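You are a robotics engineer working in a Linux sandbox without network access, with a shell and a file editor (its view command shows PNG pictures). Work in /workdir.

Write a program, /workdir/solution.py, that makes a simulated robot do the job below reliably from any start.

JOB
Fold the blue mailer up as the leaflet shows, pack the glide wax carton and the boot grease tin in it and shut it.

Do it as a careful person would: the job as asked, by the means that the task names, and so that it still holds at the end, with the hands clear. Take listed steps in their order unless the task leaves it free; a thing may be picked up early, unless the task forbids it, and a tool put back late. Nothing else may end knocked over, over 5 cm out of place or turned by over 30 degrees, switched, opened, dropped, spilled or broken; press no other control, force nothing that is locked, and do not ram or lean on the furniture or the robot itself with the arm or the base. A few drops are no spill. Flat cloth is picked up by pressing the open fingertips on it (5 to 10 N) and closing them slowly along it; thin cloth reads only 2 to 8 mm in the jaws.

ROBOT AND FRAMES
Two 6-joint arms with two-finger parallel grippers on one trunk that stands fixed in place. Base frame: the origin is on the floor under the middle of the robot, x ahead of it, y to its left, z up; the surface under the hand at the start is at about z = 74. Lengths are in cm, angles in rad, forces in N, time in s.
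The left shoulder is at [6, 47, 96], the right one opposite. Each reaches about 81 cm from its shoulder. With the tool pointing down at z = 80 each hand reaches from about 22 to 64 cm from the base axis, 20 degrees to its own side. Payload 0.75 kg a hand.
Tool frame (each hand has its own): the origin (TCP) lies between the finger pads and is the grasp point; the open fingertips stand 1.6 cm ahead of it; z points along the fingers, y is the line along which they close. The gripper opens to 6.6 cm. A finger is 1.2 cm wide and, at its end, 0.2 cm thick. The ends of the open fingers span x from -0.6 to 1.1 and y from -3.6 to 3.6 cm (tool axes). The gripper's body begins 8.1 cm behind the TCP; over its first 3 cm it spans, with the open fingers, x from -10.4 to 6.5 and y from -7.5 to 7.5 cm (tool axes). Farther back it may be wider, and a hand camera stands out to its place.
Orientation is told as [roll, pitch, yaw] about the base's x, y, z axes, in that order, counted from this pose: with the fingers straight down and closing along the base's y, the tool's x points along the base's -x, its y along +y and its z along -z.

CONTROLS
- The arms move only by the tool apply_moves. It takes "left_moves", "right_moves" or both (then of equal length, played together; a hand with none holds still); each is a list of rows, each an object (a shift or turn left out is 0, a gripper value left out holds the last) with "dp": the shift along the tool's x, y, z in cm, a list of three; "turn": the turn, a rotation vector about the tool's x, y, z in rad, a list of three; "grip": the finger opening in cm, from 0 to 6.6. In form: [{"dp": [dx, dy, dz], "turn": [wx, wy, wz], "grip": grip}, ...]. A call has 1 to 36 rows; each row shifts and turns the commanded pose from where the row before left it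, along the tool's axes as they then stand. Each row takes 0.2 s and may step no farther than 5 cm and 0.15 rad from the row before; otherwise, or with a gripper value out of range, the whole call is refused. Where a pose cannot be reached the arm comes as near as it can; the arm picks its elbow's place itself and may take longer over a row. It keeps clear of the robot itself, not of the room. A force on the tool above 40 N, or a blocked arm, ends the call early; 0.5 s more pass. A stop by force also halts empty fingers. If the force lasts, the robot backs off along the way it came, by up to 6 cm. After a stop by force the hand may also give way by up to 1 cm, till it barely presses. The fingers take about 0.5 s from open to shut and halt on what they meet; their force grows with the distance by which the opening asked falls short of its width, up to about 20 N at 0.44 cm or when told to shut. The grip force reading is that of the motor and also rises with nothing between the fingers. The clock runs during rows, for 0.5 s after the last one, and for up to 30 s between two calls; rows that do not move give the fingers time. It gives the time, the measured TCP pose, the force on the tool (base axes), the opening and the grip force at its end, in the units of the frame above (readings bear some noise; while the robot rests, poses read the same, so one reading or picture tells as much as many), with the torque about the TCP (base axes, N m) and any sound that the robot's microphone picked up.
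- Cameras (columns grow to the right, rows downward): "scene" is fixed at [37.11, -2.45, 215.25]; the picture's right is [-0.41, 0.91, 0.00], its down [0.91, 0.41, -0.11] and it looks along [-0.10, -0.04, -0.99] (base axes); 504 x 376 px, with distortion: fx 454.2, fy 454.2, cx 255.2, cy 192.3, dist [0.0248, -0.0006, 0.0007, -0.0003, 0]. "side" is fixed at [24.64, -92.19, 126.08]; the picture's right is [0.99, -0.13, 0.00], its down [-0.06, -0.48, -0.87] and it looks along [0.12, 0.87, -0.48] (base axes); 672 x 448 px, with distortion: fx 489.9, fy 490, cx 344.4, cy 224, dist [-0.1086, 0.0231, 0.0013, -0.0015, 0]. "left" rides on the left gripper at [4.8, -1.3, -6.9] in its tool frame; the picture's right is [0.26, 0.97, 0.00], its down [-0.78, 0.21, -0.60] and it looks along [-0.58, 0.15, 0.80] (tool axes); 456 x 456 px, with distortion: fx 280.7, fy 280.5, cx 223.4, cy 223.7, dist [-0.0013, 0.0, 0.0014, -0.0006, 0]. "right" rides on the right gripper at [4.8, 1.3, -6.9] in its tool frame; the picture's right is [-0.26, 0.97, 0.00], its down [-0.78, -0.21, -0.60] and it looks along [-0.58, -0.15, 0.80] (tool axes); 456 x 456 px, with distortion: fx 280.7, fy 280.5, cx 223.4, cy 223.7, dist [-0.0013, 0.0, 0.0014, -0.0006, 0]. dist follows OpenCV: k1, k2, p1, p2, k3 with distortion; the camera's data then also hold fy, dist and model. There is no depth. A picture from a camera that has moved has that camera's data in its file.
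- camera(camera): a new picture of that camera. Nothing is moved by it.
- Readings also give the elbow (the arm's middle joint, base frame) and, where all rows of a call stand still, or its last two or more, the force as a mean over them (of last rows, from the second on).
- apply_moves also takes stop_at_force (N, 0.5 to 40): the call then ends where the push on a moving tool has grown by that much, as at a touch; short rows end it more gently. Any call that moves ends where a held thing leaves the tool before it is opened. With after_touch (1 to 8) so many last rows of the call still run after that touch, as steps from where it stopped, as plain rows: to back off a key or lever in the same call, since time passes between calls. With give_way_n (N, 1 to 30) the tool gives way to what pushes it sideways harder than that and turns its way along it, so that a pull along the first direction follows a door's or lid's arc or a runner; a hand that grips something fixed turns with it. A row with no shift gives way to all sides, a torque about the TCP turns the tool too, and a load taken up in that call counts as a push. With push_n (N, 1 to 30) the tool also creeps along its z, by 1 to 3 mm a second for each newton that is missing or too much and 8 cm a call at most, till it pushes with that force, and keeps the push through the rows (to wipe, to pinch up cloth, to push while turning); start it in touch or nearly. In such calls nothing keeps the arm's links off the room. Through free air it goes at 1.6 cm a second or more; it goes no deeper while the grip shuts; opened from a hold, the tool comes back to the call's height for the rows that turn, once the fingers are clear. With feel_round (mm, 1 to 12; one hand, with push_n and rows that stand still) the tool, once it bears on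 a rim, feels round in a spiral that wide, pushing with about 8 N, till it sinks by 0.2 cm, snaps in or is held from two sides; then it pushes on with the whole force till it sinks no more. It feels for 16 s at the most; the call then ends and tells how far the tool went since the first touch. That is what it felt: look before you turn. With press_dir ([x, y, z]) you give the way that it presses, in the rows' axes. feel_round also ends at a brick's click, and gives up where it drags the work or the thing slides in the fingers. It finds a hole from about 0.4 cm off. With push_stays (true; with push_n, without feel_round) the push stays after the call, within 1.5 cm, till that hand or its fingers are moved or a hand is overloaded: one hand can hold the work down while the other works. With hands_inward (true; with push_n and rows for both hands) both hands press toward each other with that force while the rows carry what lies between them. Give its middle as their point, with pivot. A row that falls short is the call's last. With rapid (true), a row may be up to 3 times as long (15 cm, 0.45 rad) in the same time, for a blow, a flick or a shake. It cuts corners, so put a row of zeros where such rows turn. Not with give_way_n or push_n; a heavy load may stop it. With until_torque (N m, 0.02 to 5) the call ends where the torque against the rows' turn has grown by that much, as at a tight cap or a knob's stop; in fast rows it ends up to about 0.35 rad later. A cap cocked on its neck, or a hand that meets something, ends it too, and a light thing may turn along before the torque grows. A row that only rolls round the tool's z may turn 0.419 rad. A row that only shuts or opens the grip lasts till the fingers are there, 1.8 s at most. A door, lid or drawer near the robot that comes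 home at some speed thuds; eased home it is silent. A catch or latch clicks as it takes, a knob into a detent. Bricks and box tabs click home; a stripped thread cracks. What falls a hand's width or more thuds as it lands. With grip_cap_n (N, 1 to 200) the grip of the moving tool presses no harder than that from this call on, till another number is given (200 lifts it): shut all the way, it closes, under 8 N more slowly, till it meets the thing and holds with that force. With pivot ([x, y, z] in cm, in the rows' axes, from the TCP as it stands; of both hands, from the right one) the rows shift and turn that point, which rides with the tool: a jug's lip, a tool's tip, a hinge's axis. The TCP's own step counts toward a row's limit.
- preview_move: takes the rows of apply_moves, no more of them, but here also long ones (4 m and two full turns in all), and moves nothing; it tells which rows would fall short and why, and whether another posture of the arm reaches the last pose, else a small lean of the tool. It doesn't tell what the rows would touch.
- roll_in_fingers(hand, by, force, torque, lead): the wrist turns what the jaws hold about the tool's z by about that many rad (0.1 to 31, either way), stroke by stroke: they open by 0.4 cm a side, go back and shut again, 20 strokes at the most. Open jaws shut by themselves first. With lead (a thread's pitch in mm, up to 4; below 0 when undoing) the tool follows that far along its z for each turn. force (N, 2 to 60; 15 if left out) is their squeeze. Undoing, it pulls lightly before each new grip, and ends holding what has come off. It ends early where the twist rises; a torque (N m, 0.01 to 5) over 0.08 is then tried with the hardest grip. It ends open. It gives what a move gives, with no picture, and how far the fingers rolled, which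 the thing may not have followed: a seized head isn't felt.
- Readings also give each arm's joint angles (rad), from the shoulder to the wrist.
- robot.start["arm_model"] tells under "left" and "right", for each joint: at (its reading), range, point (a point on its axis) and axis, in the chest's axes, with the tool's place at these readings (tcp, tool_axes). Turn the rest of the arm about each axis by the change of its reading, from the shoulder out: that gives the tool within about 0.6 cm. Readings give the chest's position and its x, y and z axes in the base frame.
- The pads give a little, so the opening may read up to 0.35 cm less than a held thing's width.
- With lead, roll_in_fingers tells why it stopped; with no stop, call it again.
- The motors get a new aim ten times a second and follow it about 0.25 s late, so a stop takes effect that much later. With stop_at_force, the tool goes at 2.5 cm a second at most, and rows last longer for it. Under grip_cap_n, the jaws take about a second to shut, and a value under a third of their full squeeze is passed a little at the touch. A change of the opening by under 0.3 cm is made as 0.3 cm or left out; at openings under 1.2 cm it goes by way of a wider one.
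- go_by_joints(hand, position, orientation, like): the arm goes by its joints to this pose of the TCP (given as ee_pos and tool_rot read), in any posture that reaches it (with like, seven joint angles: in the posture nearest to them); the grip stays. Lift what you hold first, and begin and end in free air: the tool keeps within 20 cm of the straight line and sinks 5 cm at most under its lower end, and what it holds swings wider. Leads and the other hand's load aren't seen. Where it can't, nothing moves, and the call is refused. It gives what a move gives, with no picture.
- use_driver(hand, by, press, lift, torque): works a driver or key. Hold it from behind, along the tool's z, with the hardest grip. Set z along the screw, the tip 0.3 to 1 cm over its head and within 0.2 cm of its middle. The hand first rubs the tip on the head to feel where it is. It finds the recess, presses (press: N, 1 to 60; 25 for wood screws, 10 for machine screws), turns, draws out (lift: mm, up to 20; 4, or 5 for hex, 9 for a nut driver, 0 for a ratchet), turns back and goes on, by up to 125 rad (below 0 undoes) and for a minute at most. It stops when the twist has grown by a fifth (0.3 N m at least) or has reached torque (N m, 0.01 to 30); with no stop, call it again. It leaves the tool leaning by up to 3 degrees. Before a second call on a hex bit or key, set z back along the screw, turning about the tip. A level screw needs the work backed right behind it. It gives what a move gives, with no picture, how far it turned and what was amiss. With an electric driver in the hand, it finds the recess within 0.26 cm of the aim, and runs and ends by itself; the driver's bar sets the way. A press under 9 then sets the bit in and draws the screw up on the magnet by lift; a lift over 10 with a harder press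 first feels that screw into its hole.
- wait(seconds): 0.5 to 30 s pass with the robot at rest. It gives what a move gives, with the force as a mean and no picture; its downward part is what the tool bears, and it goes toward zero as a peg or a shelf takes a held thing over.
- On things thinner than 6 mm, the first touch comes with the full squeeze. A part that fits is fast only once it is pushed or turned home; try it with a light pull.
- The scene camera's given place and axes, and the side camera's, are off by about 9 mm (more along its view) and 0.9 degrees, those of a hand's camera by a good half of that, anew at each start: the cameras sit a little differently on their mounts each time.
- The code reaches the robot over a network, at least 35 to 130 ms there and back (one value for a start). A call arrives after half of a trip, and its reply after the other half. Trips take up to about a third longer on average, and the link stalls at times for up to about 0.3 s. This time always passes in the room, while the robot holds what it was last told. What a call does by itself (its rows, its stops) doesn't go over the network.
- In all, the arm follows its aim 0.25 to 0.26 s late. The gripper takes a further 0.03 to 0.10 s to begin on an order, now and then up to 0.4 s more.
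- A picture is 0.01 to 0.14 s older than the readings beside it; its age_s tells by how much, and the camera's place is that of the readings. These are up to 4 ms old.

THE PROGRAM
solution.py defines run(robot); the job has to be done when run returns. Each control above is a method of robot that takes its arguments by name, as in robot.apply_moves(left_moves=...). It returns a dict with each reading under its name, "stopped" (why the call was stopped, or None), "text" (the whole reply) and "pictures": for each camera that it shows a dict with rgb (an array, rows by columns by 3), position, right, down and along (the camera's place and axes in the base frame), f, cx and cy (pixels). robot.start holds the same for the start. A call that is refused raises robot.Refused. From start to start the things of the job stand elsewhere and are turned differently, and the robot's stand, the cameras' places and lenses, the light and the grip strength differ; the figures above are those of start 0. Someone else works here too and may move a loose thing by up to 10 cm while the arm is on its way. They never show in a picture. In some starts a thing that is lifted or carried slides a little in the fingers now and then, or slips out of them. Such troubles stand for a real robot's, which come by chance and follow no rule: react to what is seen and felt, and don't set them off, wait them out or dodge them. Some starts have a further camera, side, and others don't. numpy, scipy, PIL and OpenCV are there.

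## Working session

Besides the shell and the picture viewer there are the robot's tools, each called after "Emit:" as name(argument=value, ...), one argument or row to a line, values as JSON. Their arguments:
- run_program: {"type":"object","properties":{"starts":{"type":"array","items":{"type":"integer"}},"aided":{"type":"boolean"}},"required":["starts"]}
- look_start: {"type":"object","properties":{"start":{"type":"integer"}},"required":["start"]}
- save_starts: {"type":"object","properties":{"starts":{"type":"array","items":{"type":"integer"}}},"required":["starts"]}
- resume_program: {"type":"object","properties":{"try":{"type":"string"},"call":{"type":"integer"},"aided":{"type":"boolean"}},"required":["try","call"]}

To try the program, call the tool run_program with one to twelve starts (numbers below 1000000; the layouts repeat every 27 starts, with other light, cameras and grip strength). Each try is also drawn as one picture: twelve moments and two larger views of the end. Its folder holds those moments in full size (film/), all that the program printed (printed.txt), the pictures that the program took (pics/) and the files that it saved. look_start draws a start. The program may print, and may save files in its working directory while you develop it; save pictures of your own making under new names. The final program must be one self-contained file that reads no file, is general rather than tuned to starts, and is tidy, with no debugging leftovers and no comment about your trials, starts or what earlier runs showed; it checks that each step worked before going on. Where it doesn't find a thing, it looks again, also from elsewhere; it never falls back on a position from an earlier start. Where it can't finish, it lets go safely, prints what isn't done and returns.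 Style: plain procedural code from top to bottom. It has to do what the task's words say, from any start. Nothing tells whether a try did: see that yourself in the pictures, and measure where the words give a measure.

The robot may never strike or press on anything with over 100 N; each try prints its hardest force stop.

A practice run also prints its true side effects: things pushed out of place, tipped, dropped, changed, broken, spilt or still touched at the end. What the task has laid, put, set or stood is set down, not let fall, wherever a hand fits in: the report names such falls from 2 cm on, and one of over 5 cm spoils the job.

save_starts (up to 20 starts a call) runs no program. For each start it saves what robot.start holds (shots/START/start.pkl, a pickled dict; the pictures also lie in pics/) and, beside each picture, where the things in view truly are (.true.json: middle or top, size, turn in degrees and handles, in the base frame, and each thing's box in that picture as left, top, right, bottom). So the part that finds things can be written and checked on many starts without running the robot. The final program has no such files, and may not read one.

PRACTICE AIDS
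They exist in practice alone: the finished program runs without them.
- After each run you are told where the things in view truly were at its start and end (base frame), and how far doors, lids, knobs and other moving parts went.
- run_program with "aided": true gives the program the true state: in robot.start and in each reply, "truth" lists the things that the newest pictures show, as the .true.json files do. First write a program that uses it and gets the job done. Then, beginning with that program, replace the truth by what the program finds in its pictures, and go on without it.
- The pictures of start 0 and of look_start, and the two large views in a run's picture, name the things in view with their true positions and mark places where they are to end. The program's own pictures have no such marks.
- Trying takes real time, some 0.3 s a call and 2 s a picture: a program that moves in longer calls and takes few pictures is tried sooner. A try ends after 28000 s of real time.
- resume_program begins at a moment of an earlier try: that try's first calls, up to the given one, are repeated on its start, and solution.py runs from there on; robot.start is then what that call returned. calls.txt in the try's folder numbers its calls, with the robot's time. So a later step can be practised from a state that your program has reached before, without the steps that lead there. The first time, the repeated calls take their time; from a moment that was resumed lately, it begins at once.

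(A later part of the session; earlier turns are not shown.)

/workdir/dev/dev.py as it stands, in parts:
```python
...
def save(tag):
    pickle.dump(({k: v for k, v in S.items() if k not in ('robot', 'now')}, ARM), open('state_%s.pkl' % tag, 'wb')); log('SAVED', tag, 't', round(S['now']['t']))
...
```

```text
truly, parts that move: blue mailer right lid wing turns from 90 (shut) to 0 (open) degrees: 0 at the start, 0 to 172 on the way, 103.2 at the end; blue mailer right back ear turns from 90 (shut) to 0 (open) degrees: 0 at the start, 0 to 151.7 on the way, 89.5 at the end; blue mailer left wall top turns from 90 (shut) to 0 (open) degrees: 0 at the start, -0.9 to 99.4 on the way, 81.5 at the end; blue mailer left outer wall turns from 90 (shut) to 0 (open) degrees: -0 at the start, -0.2 to 90.4 on the way, 89.6 at the end; blue mailer left inner wall turns from 90 (shut) to 0 (open) degrees: 0 at the start, -1.5 to 108.5 on the way, 97.8 at the end; blue mailer left back ear turns from 90 (shut) to 0 (open) degrees: 0 at the start, 0 to 153.4 on the way, 89.5 at the end; blue mailer lid turns from 90 (shut) to 0 (open) degrees: -0 at the start, -0.8 to 91.4 on the way, 91.4 at the end; blue mailer left front ear turns from 90 (shut) to 0 (open) degrees: -0 at the start, -9.5 to 140.8 on the way, 89.5 at the end
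The mailer is folded, packed and shut.

start 120: the program ran to its end; ended at 1276 s after 631 calls; force stops 0; side effects: none; picture: runs/064_start120/film.png
truly, at the start (base frame, cm): blue mailer middle [30.7, -8.0, 74.1], turned -117.0 degrees; glide wax carton middle [30.5, 21.4, 74.9], turned -139.0 degrees; blue mailer inside top [31.0, -8.1, 74.3], turned -117.0 degrees; boot grease tin middle [46.2, -36.9, 74.9], turned -147.0 degrees; blue mailer right lid wing middle [41.6, -25.2, 74.1], turned to 0.0 degrees (shut 90.0, open 0.0); blue mailer right back ear middle [33.3, -22.1, 74.1], turned to 0.0 degrees (shut 90.0, open 0.0); blue mailer lid middle [46.3, -15.8, 74.1], turned to -0.0 degrees (shut 90.0, open 0.0); blue mailer tuck flap middle [53.7, -19.5, 74.1], turned to -0.0 degrees (shut 90.0, open 0.0); blue mailer back wall middle [38.6, -11.9, 74.1], turned to -0.0 degrees (shut 90.0, open 0.0); blue mailer left front ear middle [28.1, 6.2, 74.1], turned to -0.0 degrees (shut 90.0, open 0.0); blue mailer right outer wall middle [25.1, -19.2, 74.1], turned to -0.0 degrees (shut 90.0, open 0.0); blue mailer right wall top middle [23.5, -22.3, 74.1], turned to 0.0 degrees (shut 90.0, open 0.0); blue mailer right inner wall middle [22.0, -25.3, 74.1], turned to 0.0 degrees (shut 90.0, open 0.0); blue mailer left outer wall middle [36.3, 3.2, 74.1], turned to -0.0 degrees (shut 90.0, open 0.0); blue mailer left wall top middle [37.8, 6.3, 74.1], turned to 0.0 degrees (shut 90.0, open 0.0); blue mailer front wall middle [22.8, -4.0, 74.1], turned to 0.0 degrees (shut 90.0, open 0.0)
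truly, at the end (base frame, cm): blue mailer middle [34.9, 0.6, 74.1], turned -85.0 degrees; glide wax carton middle [34.9, 4.3, 75.2], turned -173.0 degrees; blue mailer inside top [35.3, 0.7, 74.3], turned -85.0 degrees; boot grease tin middle [35.5, -2.1, 75.2], turned -103.0 degrees; blue mailer left wall top middle [34.0, 9.6, 80.5], turned to 82.6 degrees (shut 90.0, open 0.0); blue mailer left outer wall middle [34.0, 9.9, 77.3], turned to 89.6 degrees (shut 90.0, open 0.0); blue mailer right wall top middle [35.7, -8.3, 80.5], turned to 87.1 degrees (shut 90.0, open 0.0); blue mailer left back ear middle [37.1, 9.9, 77.1], turned to 89.5 degrees (shut 90.0, open 0.0); blue mailer left inner wall middle [34.1, 9.2, 77.4], turned to 96.7 degrees (shut 90.0, open 0.0); blue mailer left front ear middle [30.9, 9.3, 77.2], turned to 89.5 degrees (shut 90.0, open 0.0); blue mailer left lid wing middle [34.3, 8.3, 78.0], turned to 103.2 degrees (shut 90.0, open 0.0); blue mailer right front ear middle [32.6, -8.6, 77.2], turned to 89.5 degrees (shut 90.0, open 0.0); blue mailer right outer wall middle [35.8, -8.7, 77.3], turned to 89.6 degrees (shut 90.0, open 0.0); blue mailer right inner wall middle [35.7, -8.0, 77.4], turned to 92.3 degrees (shut 90.0, open 0.0); blue mailer right lid wing middle [35.7, -7.0, 78.0], turned to 103.2 degrees (shut 90.0, open 0.0); blue mailer right back ear middle [38.8, -8.0, 77.1], turned to 89.5 degrees (shut 90.0, open 0.0)
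truly, parts that move: blue mailer right lid wing turns from 90 (shut) to 0 (open) degrees: 0 at the start, -0.1 to 172 on the way, 103.2 at the end; blue mailer right back ear turns from 90 (shut) to 0 (open) degrees: 0 at the start, 0 to 154.9 on the way, 89.5 at the end; blue mailer lid turns from 90 (shut) to 0 (open) degrees: -0 at the start, -1 to 91.3 on the way, 91.3 at the end; blue mailer tuck flap turns from 90 (shut) to 0 (open) degrees: -0 at the start, -1 to 115.2 on the way, 88.3 at the end; blue mailer back wall turns from 90 (shut) to 0 (open) degrees: -0 at the start, -0 to 91.2 on the way, 91.1 at the end; blue mailer left front ear turns from 90 (shut) to 0 (open) degrees: -0 at the start, -13.1 to 139.5 on the way, 89.5 at the end; blue mailer right outer wall turns from 90 (shut) to 0 (open) degrees: -0 at the start, -0 to 90.5 on the way, 89.6 at the end; blue mailer right wall top turns from 90 (shut) to 0 (open) degrees: 0 at the start, -0.1 to 99 on the way, 87.1 at the end
The mailer is folded, packed and shut.

start 121: the program ran to its end; ended at 1222 s after 590 calls; force stops 0; side effects: none; picture: runs/064_start121/film.png
truly, at the start (base frame, cm): blue mailer middle [36.8, 0.3, 74.1], turned -91.0 degrees; glide wax carton middle [48.6, 25.7, 74.9], turned -35.0 degrees; blue mailer inside top [37.2, 0.2, 74.3], turned -91.0 degrees; boot grease tin middle [44.0, -35.3, 74.9], turned -97.0 degrees; blue mailer right outer wall middle [36.6, -12.2, 74.1], turned to -0.0 degrees (shut 90.0, open 0.0); blue mailer right wall top middle [36.5, -15.7, 74.1], turned to 0.0 degrees (shut 90.0, open 0.0); blue mailer right front ear middle [27.9, -11.1, 74.1], turned to -0.0 degrees (shut 90.0, open 0.0); blue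 mailer right inner wall middle [36.5, -19.2, 74.1], turned to 0.0 degrees (shut 90.0, open 0.0); blue mailer left front ear middle [28.3, 11.9, 74.1], turned to -0.0 degrees (shut 90.0, open 0.0); blue mailer left outer wall middle [37.0, 12.7, 74.1], turned to -0.0 degrees (shut 90.0, open 0.0); blue mailer left wall top middle [37.1, 16.2, 74.1], turned to 0.0 degrees (shut 90.0, open 0.0); blue mailer left inner wall middle [37.2, 19.7, 74.1], turned to 0.0 degrees (shut 90.0, open 0.0); blue mailer right back ear middle [45.3, -11.4, 74.1], turned to 0.0 degrees (shut 90.0, open 0.0); blue mailer front wall middle [28.0, 0.4, 74.1], turned to 0.0 degrees (shut 90.0, open 0.0); blue mailer left back ear middle [45.7, 11.6, 74.1], turned to 0.0 degrees (shut 90.0, open 0.0); blue mailer back wall middle [45.6, 0.1, 74.1], turned to -0.0 degrees (shut 90.0, open 0.0)
truly, at the end (base frame, cm): blue mailer middle [33.6, 1.3, 74.1], turned -86.0 degrees; glide wax carton middle [33.8, 4.8, 75.2], turned -174.0 degrees; blue mailer inside top [34.0, 1.4, 74.3], turned -86.0 degrees; boot grease tin middle [34.2, -1.6, 75.2], turned -56.0 degrees; blue mailer left wall top middle [32.9, 10.3, 80.5], turned to 82.4 degrees (shut 90.0, open 0.0); blue mailer left outer wall middle [32.9, 10.6, 77.3], turned to 89.6 degrees (shut 90.0, open 0.0); blue mailer right wall top middle [34.3, -7.7, 80.5], turned to 85.5 degrees (shut 90.0, open 0.0); blue mailer left back ear middle [36.0, 10.5, 77.1], turned to 89.5 degrees (shut 90.0, open 0.0); blue mailer left inner wall middle [33.0, 9.9, 77.4], turned to 96.9 degrees (shut 90.0, open 0.0); blue mailer left front ear middle [29.8, 10.1, 77.2], turned to 89.5 degrees (shut 90.0, open 0.0); blue mailer left lid wing middle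 [33.1, 9.0, 78.0], turned to 103.2 degrees (shut 90.0, open 0.0); blue mailer right outer wall middle [34.3, -8.0, 77.3], turned to 89.6 degrees (shut 90.0, open 0.0); blue mailer right front ear middle [31.1, -7.9, 77.2], turned to 89.5 degrees (shut 90.0, open 0.0); blue mailer right inner wall middle [34.2, -7.3, 77.4], turned to 93.8 degrees (shut 90.0, open 0.0); blue mailer right back ear middle [37.3, -7.4, 77.1], turned to 89.5 degrees (shut 90.0, open 0.0); blue mailer right lid wing middle [34.3, -6.3, 78.0], turned to 103.2 degrees (shut 90.0, open 0.0)
truly, parts that move: blue mailer right outer wall turns from 90 (shut) to 0 (open) degrees: -0 at the start, -0.3 to 90.4 on the way, 89.6 at the end; blue mailer right wall top turns from 90 (shut) to 0 (open) degrees: 0 at the start, 0 to 99 on the way, 85.5 at the end; blue mailer right front ear turns from 90 (shut) to 0 (open) degrees: -0 at the start, -11.4 to 150.4 on the way, 89.5 at the end; blue mailer right inner wall turns from 90 (shut) to 0 (open) degrees: 0 at the start, 0 to 99 on the way, 93.8 at the end; blue mailer left front ear turns from 90 (shut) to 0 (open) degrees: -0 at the start, -11.4 to 143 on the way, 89.5 at the end; blue mailer left outer wall turns from 90 (shut) to 0 (open) degrees: -0 at the start, -0 to 90.4 on the way, 89.6 at the end; blue mailer left wall top turns from 90 (shut) to 0 (open) degrees: 0 at the start, -0.1 to 99.4 on the way, 82.4 at the end; blue mailer left inner wall turns from 90 (shut) to 0 (open) degrees: 0 at the start, 0 to 108.8 on the way, 96.9 at the end
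The mailer is folded, packed and shut.

start 122: the program ran to its end; ended at 1419 s after 668 calls; force stops 0; side effects: none; picture: runs/064_start122/film.png
truly, at the start (base frame, cm): blue mailer middle [34.6, 7.0, 74.1], turned -116.0 degrees; glide wax carton middle [40.1, 37.9, 74.9], turned -143.0 degrees; blue mailer inside top [34.9, 6.8, 74.3], turned -116.0 degrees; boot grease tin middle [48.3, -30.7, 74.9], turned -52.0 degrees; blue mailer left outer wall middle [40.0, 18.3, 74.1], turned to -0.0 degrees (shut 90.0, open 0.0); blue mailer left wall top middle [41.5, 21.4, 74.1], turned to 0.0 degrees (shut 90.0, open 0.0); blue mailer left front ear middle [31.7, 21.1, 74.1], turned to -0.0 degrees (shut 90.0, open 0.0); blue mailer left inner wall middle [43.0, 24.5, 74.1], turned to 0.0 degrees (shut 90.0, open 0.0); blue mailer left back ear middle [47.4, 13.6, 74.1], turned to 0.0 degrees (shut 90.0, open 0.0); blue mailer front wall middle [26.7, 10.8, 74.1], turned to 0.0 degrees (shut 90.0, open 0.0); blue mailer back wall middle [42.5, 3.2, 74.1], turned to -0.0 degrees (shut 90.0, open 0.0); blue mailer right inner wall middle [26.2, -10.5, 74.1], turned to 0.0 degrees (shut 90.0, open 0.0); blue mailer right wall top middle [27.7, -7.4, 74.1], turned to 0.0 degrees (shut 90.0, open 0.0); blue mailer right outer wall middle [29.2, -4.3, 74.1], turned to -0.0 degrees (shut 90.0, open 0.0); blue mailer left lid wing middle [54.9, 8.9, 74.1], turned to 0.0 degrees (shut 90.0, open 0.0); blue mailer right back ear middle [37.4, -7.1, 74.1], turned to 0.0 degrees (shut 90.0, open 0.0)
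truly, at the end (base frame, cm): blue mailer middle [35.0, 0.5, 74.1], turned -89.0 degrees; glide wax carton middle [35.2, 4.1, 75.2], turned -177.0 degrees; blue mailer inside top [35.4, 0.5, 74.3], turned -89.0 degrees; boot grease tin middle [35.4, -2.3, 75.2], turned -23.0 degrees; blue mailer left wall top middle [34.9, 9.5, 80.5], turned to 82.6 degrees (shut 90.0, open 0.0); blue mailer left outer wall middle [34.9, 9.9, 77.3], turned to 89.6 degrees (shut 90.0, open 0.0); blue mailer right wall top middle [35.2, -8.5, 80.5], turned to 82.9 degrees (shut 90.0, open 0.0); blue mailer left front ear middle [31.7, 9.5, 77.2], turned to 89.5 degrees (shut 90.0, open 0.0); blue mailer left inner wall middle [34.9, 9.2, 77.4], turned to 96.6 degrees (shut 90.0, open 0.0); blue mailer left back ear middle [38.0, 9.6, 77.1], turned to 89.5 degrees (shut 90.0, open 0.0); blue mailer left lid wing middle [35.0, 8.2, 78.0], turned to 103.2 degrees (shut 90.0, open 0.0); blue mailer right outer wall middle [35.2, -8.8, 77.3], turned to 89.6 degrees (shut 90.0, open 0.0); blue mailer right front ear middle [32.0, -8.5, 77.2], turned to 89.5 degrees (shut 90.0, open 0.0); blue mailer right inner wall middle [35.2, -8.1, 77.4], turned to 96.4 degrees (shut 90.0, open 0.0); blue mailer right back ear middle [38.3, -8.4, 77.1], turned to 89.5 degrees (shut 90.0, open 0.0); blue mailer right lid wing middle [35.3, -7.1, 78.0], turned to 103.2 degrees (shut 90.0, open 0.0)
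truly, parts that move: blue mailer left outer wall turns from 90 (shut) to 0 (open) degrees: -0 at the start, -0.1 to 90.4 on the way, 89.6 at the end; blue mailer left wall top turns from 90 (shut) to 0 (open) degrees: 0 at the start, -0.1 to 99.5 on the way, 82.6 at the end; blue mailer left front ear turns from 90 (shut) to 0 (open) degrees: -0 at the start, -13.7 to 142.3 on the way, 89.5 at the end; blue mailer left inner wall turns from 90 (shut) to 0 (open) degrees: 0 at the start, -0.2 to 109.1 on the way, 96.6 at the end; blue mailer left back ear turns from 90 (shut) to 0 (open) degrees: 0 at the start, 0 to 168.5 on the way, 89.5 at the end; blue mailer front wall turns from 90 (shut) to 0 (open) degrees: 0 at the start, 0 to 143 on the way, 89.3 at the end; blue mailer back wall turns from 90 (shut) to 0 (open) degrees: -0 at the start, -0 to 91.1 on the way, 91.1 at the end; blue mailer right inner wall turns from 90 (shut) to 0 (open) degrees: 0 at the start, 0 to 109.5 on the way, 96.4 at the end
The mailer is folded, packed and shut.

start 123: the program ran to its end; ended at 1327 s after 656 calls; force stops 0; side effects: none; picture: runs/064_start123/film.png
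truly, at the start (base frame, cm): blue mailer middle [23.9, -11.8, 74.1], turned -87.0 degrees; glide wax carton middle [37.9, 14.7, 74.9], turned 82.0 degrees; blue mailer inside top [24.3, -11.8, 74.3], turned -87.0 degrees; boot grease tin middle [36.0, -32.2, 74.9], turned 59.0 degrees; blue mailer left back ear middle [32.0, 0.1, 74.1], turned to 0.0 degrees (shut 90.0, open 0.0); blue mailer left lid wing middle [40.9, -0.5, 74.1], turned to 0.0 degrees (shut 90.0, open 0.0); blue mailer right back ear middle [33.1, -22.9, 74.1], turned to 0.0 degrees (shut 90.0, open 0.0); blue mailer left wall top middle [23.1, 4.1, 74.1], turned to 0.0 degrees (shut 90.0, open 0.0); blue mailer left inner wall middle [23.0, 7.5, 74.1], turned to 0.0 degrees (shut 90.0, open 0.0); blue mailer right inner wall middle [24.8, -31.2, 74.1], turned to 0.0 degrees (shut 90.0, open 0.0); blue mailer left outer wall middle [23.3, 0.6, 74.1], turned to -0.0 degrees (shut 90.0, open 0.0); blue mailer right wall top middle [24.7, -27.8, 74.1], turned to 0.0 degrees (shut 90.0, open 0.0); blue mailer right outer wall middle [24.5, -24.3, 74.1], turned to -0.0 degrees (shut 90.0, open 0.0); blue mailer right lid wing middle [41.9, -21.5, 74.1], turned to 0.0 degrees (shut 90.0, open 0.0); blue mailer back wall middle [32.7, -11.4, 74.1], turned to -0.0 degrees (shut 90.0, open 0.0); blue mailer lid middle [41.3, -11.0, 74.1], turned to -0.0 degrees (shut 90.0, open 0.0)
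truly, at the end (base frame, cm): blue mailer middle [32.1, 0.4, 74.1], turned -85.0 degrees; glide wax carton middle [32.4, 4.0, 75.2], turned 5.0 degrees; blue mailer inside top [32.5, 0.5, 74.3], turned -85.0 degrees; boot grease tin middle [33.0, -2.2, 75.2], turned 113.0 degrees; blue mailer left wall top middle [31.2, 9.4, 80.5], turned to 83.4 degrees (shut 90.0, open 0.0); blue mailer left outer wall middle [31.2, 9.7, 77.3], turned to 89.6 degrees (shut 90.0, open 0.0); blue mailer right wall top middle [32.9, -8.6, 80.5], turned to 85.9 degrees (shut 90.0, open 0.0); blue mailer left back ear middle [34.3, 9.7, 77.1], turned to 89.5 degrees (shut 90.0, open 0.0); blue mailer left inner wall middle [31.3, 9.0, 77.4], turned to 95.9 degrees (shut 90.0, open 0.0); blue mailer left lid wing middle [31.5, 8.1, 78.0], turned to 103.2 degrees (shut 90.0, open 0.0); blue mailer right outer wall middle [33.0, -8.9, 77.3], turned to 89.6 degrees (shut 90.0, open 0.0); blue mailer right front ear middle [29.8, -8.9, 77.2], turned to 89.5 degrees (shut 90.0, open 0.0); blue mailer right inner wall middle [32.9, -8.2, 77.4], turned to 93.4 degrees (shut 90.0, open 0.0); blue mailer right back ear middle [36.0, -8.3, 77.1], turned to 89.5 degrees (shut 90.0, open 0.0); blue mailer right lid wing middle [32.9, -7.2, 78.0], turned to 103.2 degrees (shut 90.0, open 0.0); blue mailer lid middle [32.1, 0.4, 80.2], turned to 91.3 degrees (shut 90.0, open 0.0)
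truly, parts that move: blue mailer left back ear turns from 90 (shut) to 0 (open) degrees: 0 at the start, 0 to 150.1 on the way, 89.5 at the end; blue mailer left lid wing turns from 90 (shut) to 0 (open) degrees: 0 at the start, -1.2 to 172 on the way, 103.2 at the end; blue mailer right back ear turns from 90 (shut) to 0 (open) degrees: 0 at the start, 0 to 151 on the way, 89.5 at the end; blue mailer left wall top turns from 90 (shut) to 0 (open) degrees: 0 at the start, 0 to 99.4 on the way, 83.4 at the end; blue mailer left inner wall turns from 90 (shut) to 0 (open) degrees: 0 at the start, -0.5 to 99 on the way, 95.9 at the end; blue mailer right inner wall turns from 90 (shut) to 0 (open) degrees: 0 at the start, -4.4 to 107.1 on the way, 93.4 at the end; blue mailer left outer wall turns from 90 (shut) to 0 (open) degrees: -0 at the start, -0 to 90.4 on the way, 89.6 at the end; blue mailer right wall top turns from 90 (shut) to 0 (open) degrees: 0 at the start, -4.5 to 98.1 on the way, 85.9 at the end
The mailer is folded, packed and shut.

start 124: the program ran to its end; ended at 1331 s after 678 calls; force stops 0; side effects: none; picture: runs/064_start124/film.png
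truly, at the start (base frame, cm): blue mailer middle [34.5, -8.1, 74.1], turned -114.0 degrees; glide wax carton middle [31.6, 20.6, 74.9], turned 148.0 degrees; blue mailer inside top [34.8, -8.3, 74.3], turned -114.0 degrees; boot grease tin middle [30.5, -40.8, 74.9], turned 110.0 degrees; blue mailer left front ear middle [31.3, 6.0, 74.1], turned to -0.0 degrees (shut 90.0, open 0.0); blue mailer left outer wall middle [39.6, 3.3, 74.1], turned to -0.0 degrees (shut 90.0, open 0.0); blue mailer left wall top middle [41.1, 6.5, 74.1], turned to 0.0 degrees (shut 90.0, open 0.0); blue mailer right lid wing middle [46.0, -24.9, 74.1], turned to 0.0 degrees (shut 90.0, open 0.0); blue mailer left inner wall middle [42.5, 9.6, 74.1], turned to 0.0 degrees (shut 90.0, open 0.0); blue mailer front wall middle [26.5, -4.5, 74.1], turned to 0.0 degrees (shut 90.0, open 0.0); blue mailer left back ear middle [47.1, -1.2, 74.1], turned to 0.0 degrees (shut 90.0, open 0.0); blue mailer right back ear middle [37.6, -22.1, 74.1], turned to 0.0 degrees (shut 90.0, open 0.0); blue mailer tuck flap middle [57.9, -18.7, 74.1], turned to -0.0 degrees (shut 90.0, open 0.0); blue mailer lid middle [50.3, -15.3, 74.1], turned to -0.0 degrees (shut 90.0, open 0.0); blue mailer back wall middle [42.5, -11.7, 74.1], turned to -0.0 degrees (shut 90.0, open 0.0); blue mailer right inner wall middle [26.4, -25.8, 74.1], turned to 0.0 degrees (shut 90.0, open 0.0)
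truly, at the end (base frame, cm): blue mailer middle [35.1, 0.6, 74.1], turned -87.0 degrees; glide wax carton middle [35.3, 4.5, 75.2], turned 5.0 degrees; blue mailer inside top [35.5, 0.7, 74.3], turned -87.0 degrees; boot grease tin middle [35.1, -1.9, 75.2], turned 169.0 degrees; blue mailer left wall top middle [34.6, 9.6, 80.5], turned to 82.1 degrees (shut 90.0, open 0.0); blue mailer right wall top middle [35.7, -8.4, 80.5], turned to 85.5 degrees (shut 90.0, open 0.0); blue mailer left outer wall middle [34.6, 10.0, 77.3], turned to 89.6 degrees (shut 90.0, open 0.0); blue mailer left front ear middle [31.4, 9.4, 77.2], turned to 89.5 degrees (shut 90.0, open 0.0); blue mailer left inner wall middle [34.6, 9.3, 77.4], turned to 97.2 degrees (shut 90.0, open 0.0); blue mailer right outer wall middle [35.7, -8.7, 77.3], turned to 89.6 degrees (shut 90.0, open 0.0); blue mailer right front ear middle [32.5, -8.6, 77.2], turned to 89.5 degrees (shut 90.0, open 0.0); blue mailer left back ear middle [37.7, 9.8, 77.1], turned to 89.5 degrees (shut 90.0, open 0.0); blue mailer left lid wing middle [34.8, 8.3, 78.0], turned to 103.2 degrees (shut 90.0, open 0.0); blue mailer right inner wall middle [35.7, -8.0, 77.4], turned to 93.9 degrees (shut 90.0, open 0.0); blue mailer right back ear middle [38.8, -8.2, 77.1], turned to 89.5 degrees (shut 90.0, open 0.0); blue mailer right lid wing middle [35.7, -7.0, 78.0], turned to 103.2 degrees (shut 90.0, open 0.0)
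truly, parts that move: blue mailer left front ear turns from 90 (shut) to 0 (open) degrees: -0 at the start, -12.4 to 141 on the way, 89.5 at the end; blue mailer left outer wall turns from 90 (shut) to 0 (open) degrees: -0 at the start, -0 to 90.4 on the way, 89.6 at the end; blue mailer left wall top turns from 90 (shut) to 0 (open) degrees: 0 at the start, -0.1 to 99.1 on the way, 82.1 at the end; blue mailer right lid wing turns from 90 (shut) to 0 (open) degrees: 0 at the start, 0 to 172 on the way, 103.2 at the end; blue mailer left inner wall turns from 90 (shut) to 0 (open) degrees: 0 at the start, 0 to 99.6 on the way, 97.2 at the end; blue mailer front wall turns from 90 (shut) to 0 (open) degrees: 0 at the start, 0 to 142.3 on the way, 89.3 at the end; blue mailer left back ear turns from 90 (shut) to 0 (open) degrees: 0 at the start, 0 to 150.1 on the way, 89.5 at the end; blue mailer right back ear turns from 90 (shut) to 0 (open) degrees: 0 at the start, 0 to 158.7 on the way, 89.5 at the end
The mailer is folded, packed and shut.

start 125: the program ran to its end; ended at 1314 s after 641 calls; force stops 0; side effects: none; picture: runs/064_start125/film.png
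truly, at the start (base frame, cm): blue mailer middle [32.4, -7.9, 74.1], turned -86.0 degrees; glide wax carton middle [40.5, 38.9, 74.9], turned 82.0 degrees; blue mailer inside top [32.8, -7.9, 74.3], turned -86.0 degrees; boot grease tin middle [29.6, -38.1, 74.9], turned 33.0 degrees; blue mailer right wall top middle [33.4, -23.9, 74.1], turned to 0.0 degrees (shut 90.0, open 0.0); blue mailer right outer wall middle [33.2, -20.4, 74.1], turned to -0.0 degrees (shut 90.0, open 0.0); blue mailer right inner wall middle [33.7, -27.3, 74.1], turned to 0.0 degrees (shut 90.0, open 0.0); blue mailer left inner wall middle [31.2, 11.5, 74.1], turned to 0.0 degrees (shut 90.0, open 0.0); blue mailer left wall top middle [31.4, 8.0, 74.1], turned to 0.0 degrees (shut 90.0, open 0.0); blue mailer right back ear middle [41.8, -18.8, 74.1], turned to 0.0 degrees (shut 90.0, open 0.0); blue mailer left outer wall middle [31.6, 4.6, 74.1], turned to -0.0 degrees (shut 90.0, open 0.0); blue mailer right front ear middle [24.5, -19.9, 74.1], turned to -0.0 degrees (shut 90.0, open 0.0); blue mailer left back ear middle [40.3, 4.1, 74.1], turned to 0.0 degrees (shut 90.0, open 0.0); blue mailer left front ear middle [23.0, 3.0, 74.1], turned to -0.0 degrees (shut 90.0, open 0.0); blue mailer right lid wing middle [50.5, -17.3, 74.1], turned to 0.0 degrees (shut 90.0, open 0.0); blue mailer back wall middle [41.2, -7.4, 74.1], turned to -0.0 degrees (shut 90.0, open 0.0)
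truly, at the end (base frame, cm): blue mailer middle [32.4, 1.0, 74.1], turned -84.0 degrees; glide wax carton middle [32.5, 4.6, 75.2], turned 6.0 degrees; blue mailer inside top [32.8, 1.0, 74.3], turned -84.0 degrees; boot grease tin middle [33.3, -1.9, 75.2], turned 101.0 degrees; blue mailer left wall top middle [31.5, 9.9, 80.5], turned to 84.8 degrees (shut 90.0, open 0.0); blue mailer left outer wall middle [31.4, 10.3, 77.3], turned to 89.6 degrees (shut 90.0, open 0.0); blue mailer left back ear middle [34.6, 10.2, 77.1], turned to 89.5 degrees (shut 90.0, open 0.0); blue mailer right wall top middle [33.4, -8.0, 80.5], turned to 83.9 degrees (shut 90.0, open 0.0); blue mailer left inner wall middle [31.5, 9.6, 77.4], turned to 94.5 degrees (shut 90.0, open 0.0); blue mailer left front ear middle [28.3, 9.6, 77.2], turned to 89.5 degrees (shut 90.0, open 0.0); blue mailer left lid wing middle [31.7, 8.6, 78.0], turned to 103.2 degrees (shut 90.0, open 0.0); blue mailer right outer wall middle [33.4, -8.3, 77.3], turned to 89.6 degrees (shut 90.0, open 0.0); blue mailer right front ear middle [30.2, -8.3, 77.2], turned to 89.5 degrees (shut 90.0, open 0.0); blue mailer right inner wall middle [33.3, -7.6, 77.4], turned to 95.4 degrees (shut 90.0, open 0.0); blue mailer right back ear middle [36.5, -7.7, 77.1], turned to 89.5 degrees (shut 90.0, open 0.0); blue mailer right lid wing middle [33.3, -6.7, 78.0], turned to 103.2 degrees (shut 90.0, open 0.0)
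truly, parts that move: blue mailer right wall top turns from 90 (shut) to 0 (open) degrees: 0 at the start, -0.1 to 98.4 on the way, 83.9 at the end; blue mailer right outer wall turns from 90 (shut) to 0 (open) degrees: -0 at the start, -0 to 90.4 on the way, 89.6 at the end; blue mailer right inner wall turns from 90 (shut) to 0 (open) degrees: 0 at the start, -0.5 to 109.7 on the way, 95.4 at the end; blue mailer left inner wall turns from 90 (shut) to 0 (open) degrees: 0 at the start, 0 to 98.9 on the way, 94.5 at the end; blue mailer left wall top turns from 90 (shut) to 0 (open) degrees: 0 at the start, 0 to 99.5 on the way, 84.8 at the end; blue mailer right back ear turns from 90 (shut) to 0 (open) degrees: 0 at the start, 0 to 150.7 on the way, 89.5 at the end; blue mailer left outer wall turns from 90 (shut) to 0 (open) degrees: -0 at the start, -0 to 90.4 on the way, 89.6 at the end; blue mailer right front ear turns from 90 (shut) to 0 (open) degrees: -0 at the start, -13.6 to 152.2 on the way, 89.5 at the end
The mailer is folded, packed and shut.

start 126: the program ran to its end; ended at 1363 s after 691 calls; force stops 0; side effects: none; picture: runs/064_start126/film.png
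truly, at the start (base frame, cm): blue mailer middle [30.6, 2.2, 74.1], turned -129.0 degrees; glide wax carton middle [27.4, 43.1, 74.9], turned 94.0 degrees; blue mailer inside top [30.9, 2.0, 74.3], turned -129.0 degrees; boot grease tin middle [49.5, -26.9, 74.9], turned 142.0 degrees; blue mailer right back ear middle [30.1, -12.2, 74.1], turned to 0.0 degrees (shut 90.0, open 0.0); blue mailer left front ear middle [31.0, 16.6, 74.1], turned to -0.0 degrees (shut 90.0, open 0.0); blue mailer right lid wing middle [37.6, -17.0, 74.1], turned to 0.0 degrees (shut 90.0, open 0.0); blue mailer back wall middle [37.5, -3.3, 74.1], turned to -0.0 degrees (shut 90.0, open 0.0); blue mailer left outer wall middle [38.4, 11.9, 74.1], turned to -0.0 degrees (shut 90.0, open 0.0); blue mailer lid middle [44.2, -8.7, 74.1], turned to -0.0 degrees (shut 90.0, open 0.0); blue mailer left wall top middle [40.6, 14.7, 74.1], turned to 0.0 degrees (shut 90.0, open 0.0); blue mailer right outer wall middle [22.8, -7.5, 74.1], turned to -0.0 degrees (shut 90.0, open 0.0); blue mailer left inner wall middle [42.8, 17.3, 74.1], turned to 0.0 degrees (shut 90.0, open 0.0); blue mailer front wall middle [23.8, 7.7, 74.1], turned to 0.0 degrees (shut 90.0, open 0.0); blue mailer right wall top middle [20.6, -10.3, 74.1], turned to 0.0 degrees (shut 90.0, open 0.0); blue mailer right inner wall middle [18.4, -12.9, 74.1], turned to 0.0 degrees (shut 90.0, open 0.0)
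truly, at the end (base frame, cm): blue mailer middle [35.7, 1.0, 74.1], turned -86.0 degrees; glide wax carton middle [35.5, 4.5, 75.2], turned 6.0 degrees; blue mailer inside top [36.1, 1.0, 74.3], turned -86.0 degrees; boot grease tin middle [36.6, -1.7, 75.2], turned -169.0 degrees; blue mailer left wall top middle [35.2, 10.0, 80.5], turned to 81.4 degrees (shut 90.0, open 0.0); blue mailer left outer wall middle [35.1, 10.3, 77.3], turned to 89.6 degrees (shut 90.0, open 0.0); blue mailer left inner wall middle [35.2, 9.6, 77.5], turned to 97.9 degrees (shut 90.0, open 0.0); blue mailer left front ear middle [32.0, 9.8, 77.2], turned to 89.5 degrees (shut 90.0, open 0.0); blue mailer left back ear middle [38.2, 10.2, 77.1], turned to 89.5 degrees (shut 90.0, open 0.0); blue mailer right wall top middle [36.3, -8.0, 80.5], turned to 81.4 degrees (shut 90.0, open 0.0); blue mailer left lid wing middle [35.3, 8.6, 78.0], turned to 103.2 degrees (shut 90.0, open 0.0); blue mailer right outer wall middle [36.3, -8.4, 77.3], turned to 89.6 degrees (shut 90.0, open 0.0); blue mailer right front ear middle [33.1, -8.2, 77.2], turned to 89.5 degrees (shut 90.0, open 0.0); blue mailer right inner wall middle [36.3, -7.6, 77.5], turned to 97.8 degrees (shut 90.0, open 0.0); blue mailer right back ear middle [39.4, -7.8, 77.1], turned to 89.5 degrees (shut 90.0, open 0.0); blue mailer right lid wing middle [36.3, -6.7, 78.0], turned to 103.2 degrees (shut 90.0, open 0.0)
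truly, parts that move: blue mailer right back ear turns from 90 (shut) to 0 (open) degrees: 0 at the start, 0 to 152.3 on the way, 89.5 at the end; blue mailer left front ear turns from 90 (shut) to 0 (open) degrees: -0 at the start, -13.3 to 145.2 on the way, 89.5 at the end; blue mailer right lid wing turns from 90 (shut) to 0 (open) degrees: 0 at the start, -2.6 to 172 on the way, 103.2 at the end; blue mailer back wall turns from 90 (shut) to 0 (open) degrees: -0 at the start, -0 to 91.2 on the way, 91.1 at the end; blue mailer left outer wall turns from 90 (shut) to 0 (open) degrees: -0 at the start, -0.3 to 90.4 on the way, 89.6 at the end; blue mailer lid turns from 90 (shut) to 0 (open) degrees: -0 at the start, -1.3 to 91.3 on the way, 91.3 at the end; blue mailer left wall top turns from 90 (shut) to 0 (open) degrees: 0 at the start, -0.1 to 99.1 on the way, 81.4 at the end; blue mailer right outer wall turns from 90 (shut) to 0 (open) degrees: -0 at the start, -0.6 to 90.4 on the way, 89.6 at the end
The mailer is folded, packed and shut.

start 127: the program ran to its end; ended at 1370 s after 677 calls; force stops 0; side effects: none; picture: runs/064_start127/film.png
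truly, at the start (base frame, cm): blue mailer middle [32.5, 4.2, 74.1], turned -120.0 degrees; glide wax carton middle [40.9, 38.0, 74.9], turned 163.0 degrees; blue mailer inside top [32.8, 4.0, 74.3], turned -120.0 degrees; boot grease tin middle [29.7, -31.4, 74.9], turned -167.0 degrees; blue mailer right back ear middle [34.2, -10.0, 74.1], turned to 0.0 degrees (shut 90.0, open 0.0); blue mailer right outer wall middle [26.2, -6.6, 74.1], turned to -0.0 degrees (shut 90.0, open 0.0); blue mailer left front ear middle [30.8, 18.5, 74.1], turned to -0.0 degrees (shut 90.0, open 0.0); blue mailer right wall top middle [24.4, -9.6, 74.1], turned to 0.0 degrees (shut 90.0, open 0.0); blue mailer right lid wing middle [42.3, -13.7, 74.1], turned to 0.0 degrees (shut 90.0, open 0.0); blue mailer back wall middle [40.1, -0.2, 74.1], turned to -0.0 degrees (shut 90.0, open 0.0); blue mailer left outer wall middle [38.8, 15.0, 74.1], turned to -0.0 degrees (shut 90.0, open 0.0); blue mailer right inner wall middle [22.7, -12.5, 74.1], turned to 0.0 degrees (shut 90.0, open 0.0); blue mailer left wall top middle [40.5, 18.1, 74.1], turned to 0.0 degrees (shut 90.0, open 0.0); blue mailer front wall middle [24.9, 8.7, 74.1], turned to 0.0 degrees (shut 90.0, open 0.0); blue mailer lid middle [47.5, -4.5, 74.1], turned to -0.0 degrees (shut 90.0, open 0.0); blue mailer left inner wall middle [42.2, 21.0, 74.1], turned to 0.0 degrees (shut 90.0, open 0.0)
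truly, at the end (base frame, cm): blue mailer middle [33.8, 1.2, 74.1], turned -86.0 degrees; glide wax carton middle [34.1, 4.7, 75.2], turned 5.0 degrees; blue mailer inside top [34.2, 1.2, 74.3], turned -86.0 degrees; boot grease tin middle [34.4, -1.6, 75.2], turned -113.0 degrees; blue mailer left wall top middle [33.2, 10.2, 80.5], turned to 81.3 degrees (shut 90.0, open 0.0); blue mailer left outer wall middle [33.2, 10.5, 77.3], turned to 89.6 degrees (shut 90.0, open 0.0); blue mailer left back ear middle [36.3, 10.4, 77.1], turned to 89.5 degrees (shut 90.0, open 0.0); blue mailer left inner wall middle [33.2, 9.8, 77.5], turned to 97.9 degrees (shut 90.0, open 0.0); blue mailer left front ear middle [30.0, 10.0, 77.2], turned to 89.5 degrees (shut 90.0, open 0.0); blue mailer right wall top middle [34.3, -7.8, 80.5], turned to 85.6 degrees (shut 90.0, open 0.0); blue mailer left lid wing middle [33.4, 8.9, 78.0], turned to 103.2 degrees (shut 90.0, open 0.0); blue mailer right outer wall middle [34.3, -8.1, 77.3], turned to 89.6 degrees (shut 90.0, open 0.0); blue mailer right front ear middle [31.1, -8.0, 77.2], turned to 89.5 degrees (shut 90.0, open 0.0); blue mailer right inner wall middle [34.3, -7.4, 77.4], turned to 93.7 degrees (shut 90.0, open 0.0); blue mailer right back ear middle [37.4, -7.6, 77.1], turned to 89.5 degrees (shut 90.0, open 0.0); blue mailer right lid wing middle [34.3, -6.4, 78.0], turned to 103.2 degrees (shut 90.0, open 0.0)
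truly, parts that move: blue mailer right back ear turns from 90 (shut) to 0 (open) degrees: 0 at the start, 0 to 151.9 on the way, 89.5 at the end; blue mailer right outer wall turns from 90 (shut) to 0 (open) degrees: -0 at the start, -0 to 90.4 on the way, 89.6 at the end; blue mailer left front ear turns from 90 (shut) to 0 (open) degrees: -0 at the start, -16.3 to 141.2 on the way, 89.5 at the end; blue mailer right wall top turns from 90 (shut) to 0 (open) degrees: 0 at the start, -0.1 to 98.4 on the way, 85.6 at the end; blue mailer right lid wing turns from 90 (shut) to 0 (open) degrees: 0 at the start, 0 to 172 on the way, 103.2 at the end; blue mailer back wall turns from 90 (shut) to 0 (open) degrees: -0 at the start, -0 to 91.2 on the way, 91.2 at the end; blue mailer left outer wall turns from 90 (shut) to 0 (open) degrees: -0 at the start, -0.2 to 90.4 on the way, 89.6 at the end; blue mailer right inner wall turns from 90 (shut) to 0 (open) degrees: 0 at the start, 0 to 98.9 on the way, 93.7 at the end
The mailer is folded, packed and shut.

start 128: the program ran to its end; ended at 1314 s after 649 calls; force stops 0; side effects: none; picture: runs/064_start128/film.png
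truly, at the start (base frame, cm): blue mailer middle [31.9, -2.7, 74.1], turned -113.0 degrees; glide wax carton middle [40.5, 44.0, 74.9], turned -34.0 degrees; blue mailer inside top [32.2, -2.8, 74.3], turned -113.0 degrees; boot grease tin middle [35.4, -28.5, 74.9], turned -121.0 degrees; blue mailer left front ear middle [28.3, 11.3, 74.1], turned to -0.0 degrees (shut 90.0, open 0.0); blue mailer left wall top middle [38.1, 12.1, 74.1], turned to 0.0 degrees (shut 90.0, open 0.0); blue mailer left inner wall middle [39.4, 15.2, 74.1], turned to 0.0 degrees (shut 90.0, open 0.0); blue mailer left outer wall middle [36.7, 8.8, 74.1], turned to -0.0 degrees (shut 90.0, open 0.0); blue mailer right outer wall middle [27.0, -14.2, 74.1], turned to -0.0 degrees (shut 90.0, open 0.0); blue mailer right front ear middle [19.4, -9.9, 74.1], turned to -0.0 degrees (shut 90.0, open 0.0); blue mailer right wall top middle [25.7, -17.4, 74.1], turned to 0.0 degrees (shut 90.0, open 0.0); blue mailer front wall middle [23.8, 0.7, 74.1], turned to 0.0 degrees (shut 90.0, open 0.0); blue mailer right back ear middle [35.4, -16.6, 74.1], turned to 0.0 degrees (shut 90.0, open 0.0); blue mailer back wall middle [40.0, -6.1, 74.1], turned to -0.0 degrees (shut 90.0, open 0.0); blue mailer right inner wall middle [24.3, -20.6, 74.1], turned to 0.0 degrees (shut 90.0, open 0.0); blue mailer left back ear middle [44.3, 4.6, 74.1], turned to 0.0 degrees (shut 90.0, open 0.0)
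truly, at the end (base frame, cm): blue mailer middle [33.4, 1.3, 74.1], turned -87.0 degrees; glide wax carton middle [33.9, 4.8, 75.2], turned -177.0 degrees; blue mailer inside top [33.8, 1.3, 74.3], turned -87.0 degrees; boot grease tin middle [34.4, -1.4, 75.2], turned -70.0 degrees; blue mailer left wall top middle [32.9, 10.3, 80.5], turned to 82.9 degrees (shut 90.0, open 0.0); blue mailer left outer wall middle [32.9, 10.6, 77.3], turned to 89.6 degrees (shut 90.0, open 0.0); blue mailer left back ear middle [35.9, 10.4, 77.1], turned to 89.5 degrees (shut 90.0, open 0.0); blue mailer right wall top middle [33.9, -7.8, 80.5], turned to 83.5 degrees (shut 90.0, open 0.0); blue mailer left inner wall middle [32.9, 9.9, 77.4], turned to 96.4 degrees (shut 90.0, open 0.0); blue mailer left front ear middle [29.7, 10.1, 77.2], turned to 89.5 degrees (shut 90.0, open 0.0); blue mailer left lid wing middle [33.0, 8.9, 78.0], turned to 103.2 degrees (shut 90.0, open 0.0); blue mailer right outer wall middle [34.0, -8.1, 77.3], turned to 89.6 degrees (shut 90.0, open 0.0); blue mailer right front ear middle [30.8, -7.9, 77.2], turned to 89.5 degrees (shut 90.0, open 0.0); blue mailer right inner wall middle [33.9, -7.4, 77.4], turned to 95.8 degrees (shut 90.0, open 0.0); blue mailer right back ear middle [37.0, -7.6, 77.1], turned to 89.5 degrees (shut 90.0, open 0.0); blue mailer right lid wing middle [33.9, -6.4, 78.0], turned to 103.2 degrees (shut 90.0, open 0.0)
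truly, parts that move: blue mailer left front ear turns from 90 (shut) to 0 (open) degrees: -0 at the start, -12.2 to 147.4 on the way, 89.5 at the end; blue mailer left wall top turns from 90 (shut) to 0 (open) degrees: 0 at the start, 0 to 99.4 on the way, 82.9 at the end; blue mailer left inner wall turns from 90 (shut) to 0 (open) degrees: 0 at the start, 0 to 99 on the way, 96.4 at the end; blue mailer left outer wall turns from 90 (shut) to 0 (open) degrees: -0 at the start, -0 to 90.4 on the way, 89.6 at the end; blue mailer right outer wall turns from 90 (shut) to 0 (open) degrees: -0 at the start, -0 to 90.4 on the way, 89.6 at the end; blue mailer right front ear turns from 90 (shut) to 0 (open) degrees: -0 at the start, -12.2 to 147.5 on the way, 89.5 at the end; blue mailer right wall top turns from 90 (shut) to 0 (open) degrees: 0 at the start, -0.1 to 98.6 on the way, 83.5 at the end; blue mailer front wall turns from 90 (shut) to 0 (open) degrees: 0 at the start, 0 to 142.2 on the way, 89.2 at the end
The mailer is folded, packed and shut.
```

```bash
cd /workdir && cmp solution.py old/clean_064.py && echo same && wc -l solution.py && ls runs | tail -15 && ls runs/064_start117 runs/064_start117/film | head -50
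```

```text
same
1841 solution.py
063_start82
063_start85
063_start99
064_start117
064_start118
064_start119
064_start120
064_start121
064_start122
064_start123
064_start124
064_start125
064_start126
064_start127
064_start128
runs/064_start117:
calls.txt
film
film.png
pics
printed.txt
solution.py

runs/064_start117/film:
00_0s.png
01_66s.png
02_154s.png
03_244s.png
04_424s.png
05_524s.png
06_696s.png
07_863s.png
08_961s.png
09_1068s.png
10_1210s.png
11_1285s.png
```

```bash
cd /workdir && python3 -c "
from PIL import Image, ImageDraw
import glob
im=Image.open('runs/064_start117/film.png'); print(im.size)
for f in sorted(glob.glob('runs/064_start117/film/*'))[-1:]:
    print(Image.open(f).size)
"; cat runs/064_start117/printed.txt
```

```text
(1280, 1000)
(640, 400)
The mailer is folded, packed and shut.
```

View /workdir/runs/064_start117/film.png

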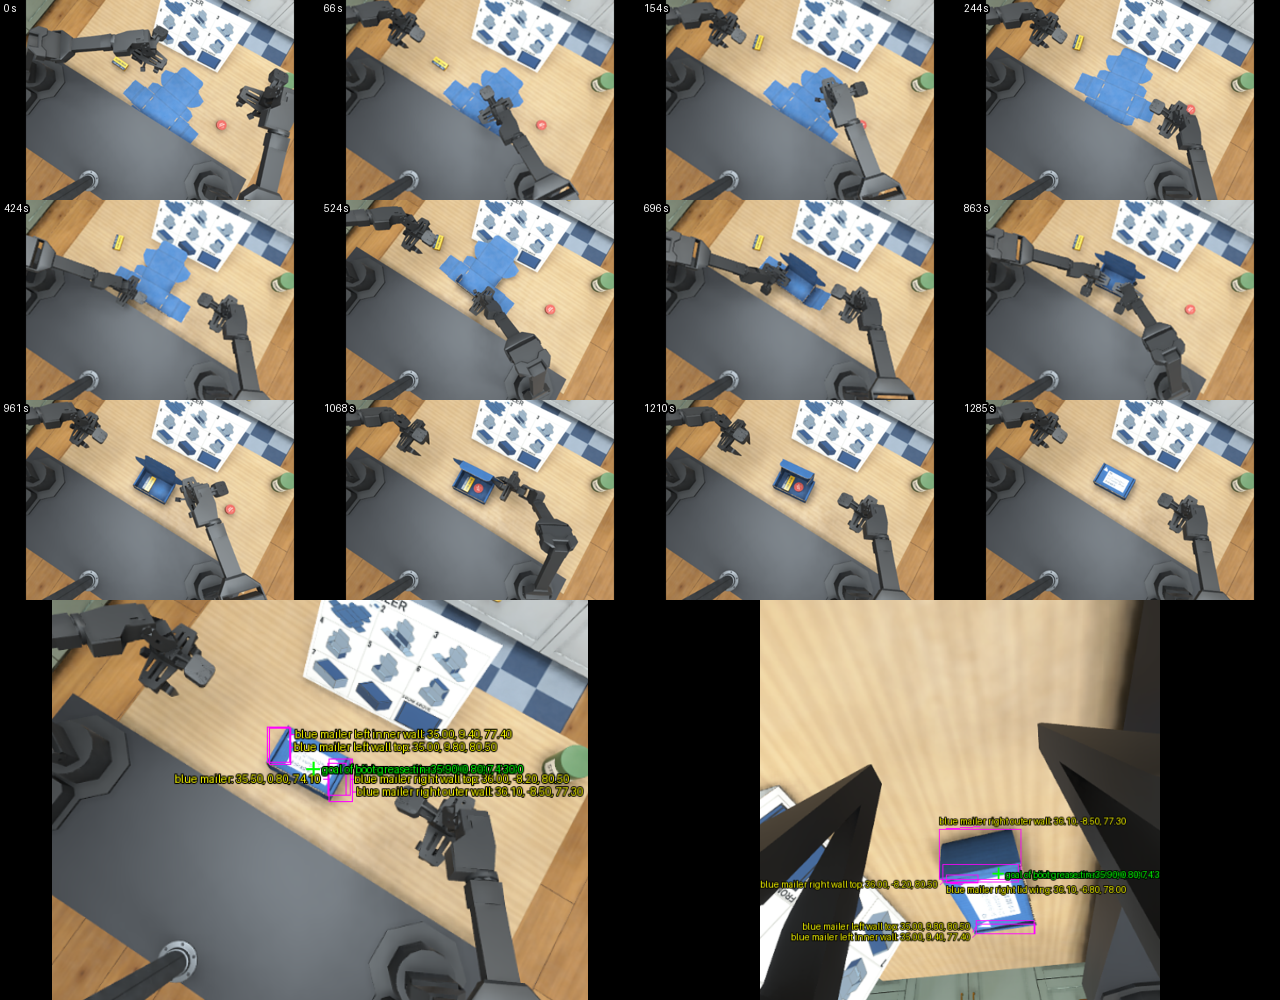

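```bash
cd /workdir && python3 -c "
from PIL import Image, ImageDraw
import glob, numpy as np, cv2
W=Image.new('RGB',(6*260,4*220),'black')
def crop(f):
    im=Image.open(f).convert('RGB'); a=np.array(im)
    return im
for k,s in enumerate(range(117,129)):
    fs=sorted(glob.glob(f'runs/064_start{s}/film/*'))
    last=crop(fs[-1]); a=np.array(last)
    hsv=cv2.cvtColor(a,cv2.COLOR_RGB2HSV)
    prev=crop(fs[-2]); pp=crop(fs[-3])
    d=np.abs(a.astype(int)-np.array(crop(fs[0])).astype(int)).sum(2)>60
    m=((hsv[...,0]>95)&(hsv[...,0]<120)&(hsv[...,1]>110)&d).astype(np.uint8)
    m=cv2.dilate(m,np.ones((9,9),np.uint8))
    n,l,st,c=cv2.connectedComponentsWithStats(m)
    i=1+np.argmax(st[1:,4]); cx,cy=c[i]
    box=(int(cx-65),int(cy-55),int(cx+65),int(cy+55))
    for j,im in enumerate((prev,last)):
        t=im.crop(box).resize((260,220),Image.LANCZOS)
        ImageDraw.Draw(t).text((3,3),f'{s} '+fs[-2+j].split('_')[-1],fill='red')
        W.paste(t,(((k%3)*2+j)*260,(k//3)*220))
W.save('m064.png')
"
```

```text
(no output)
```

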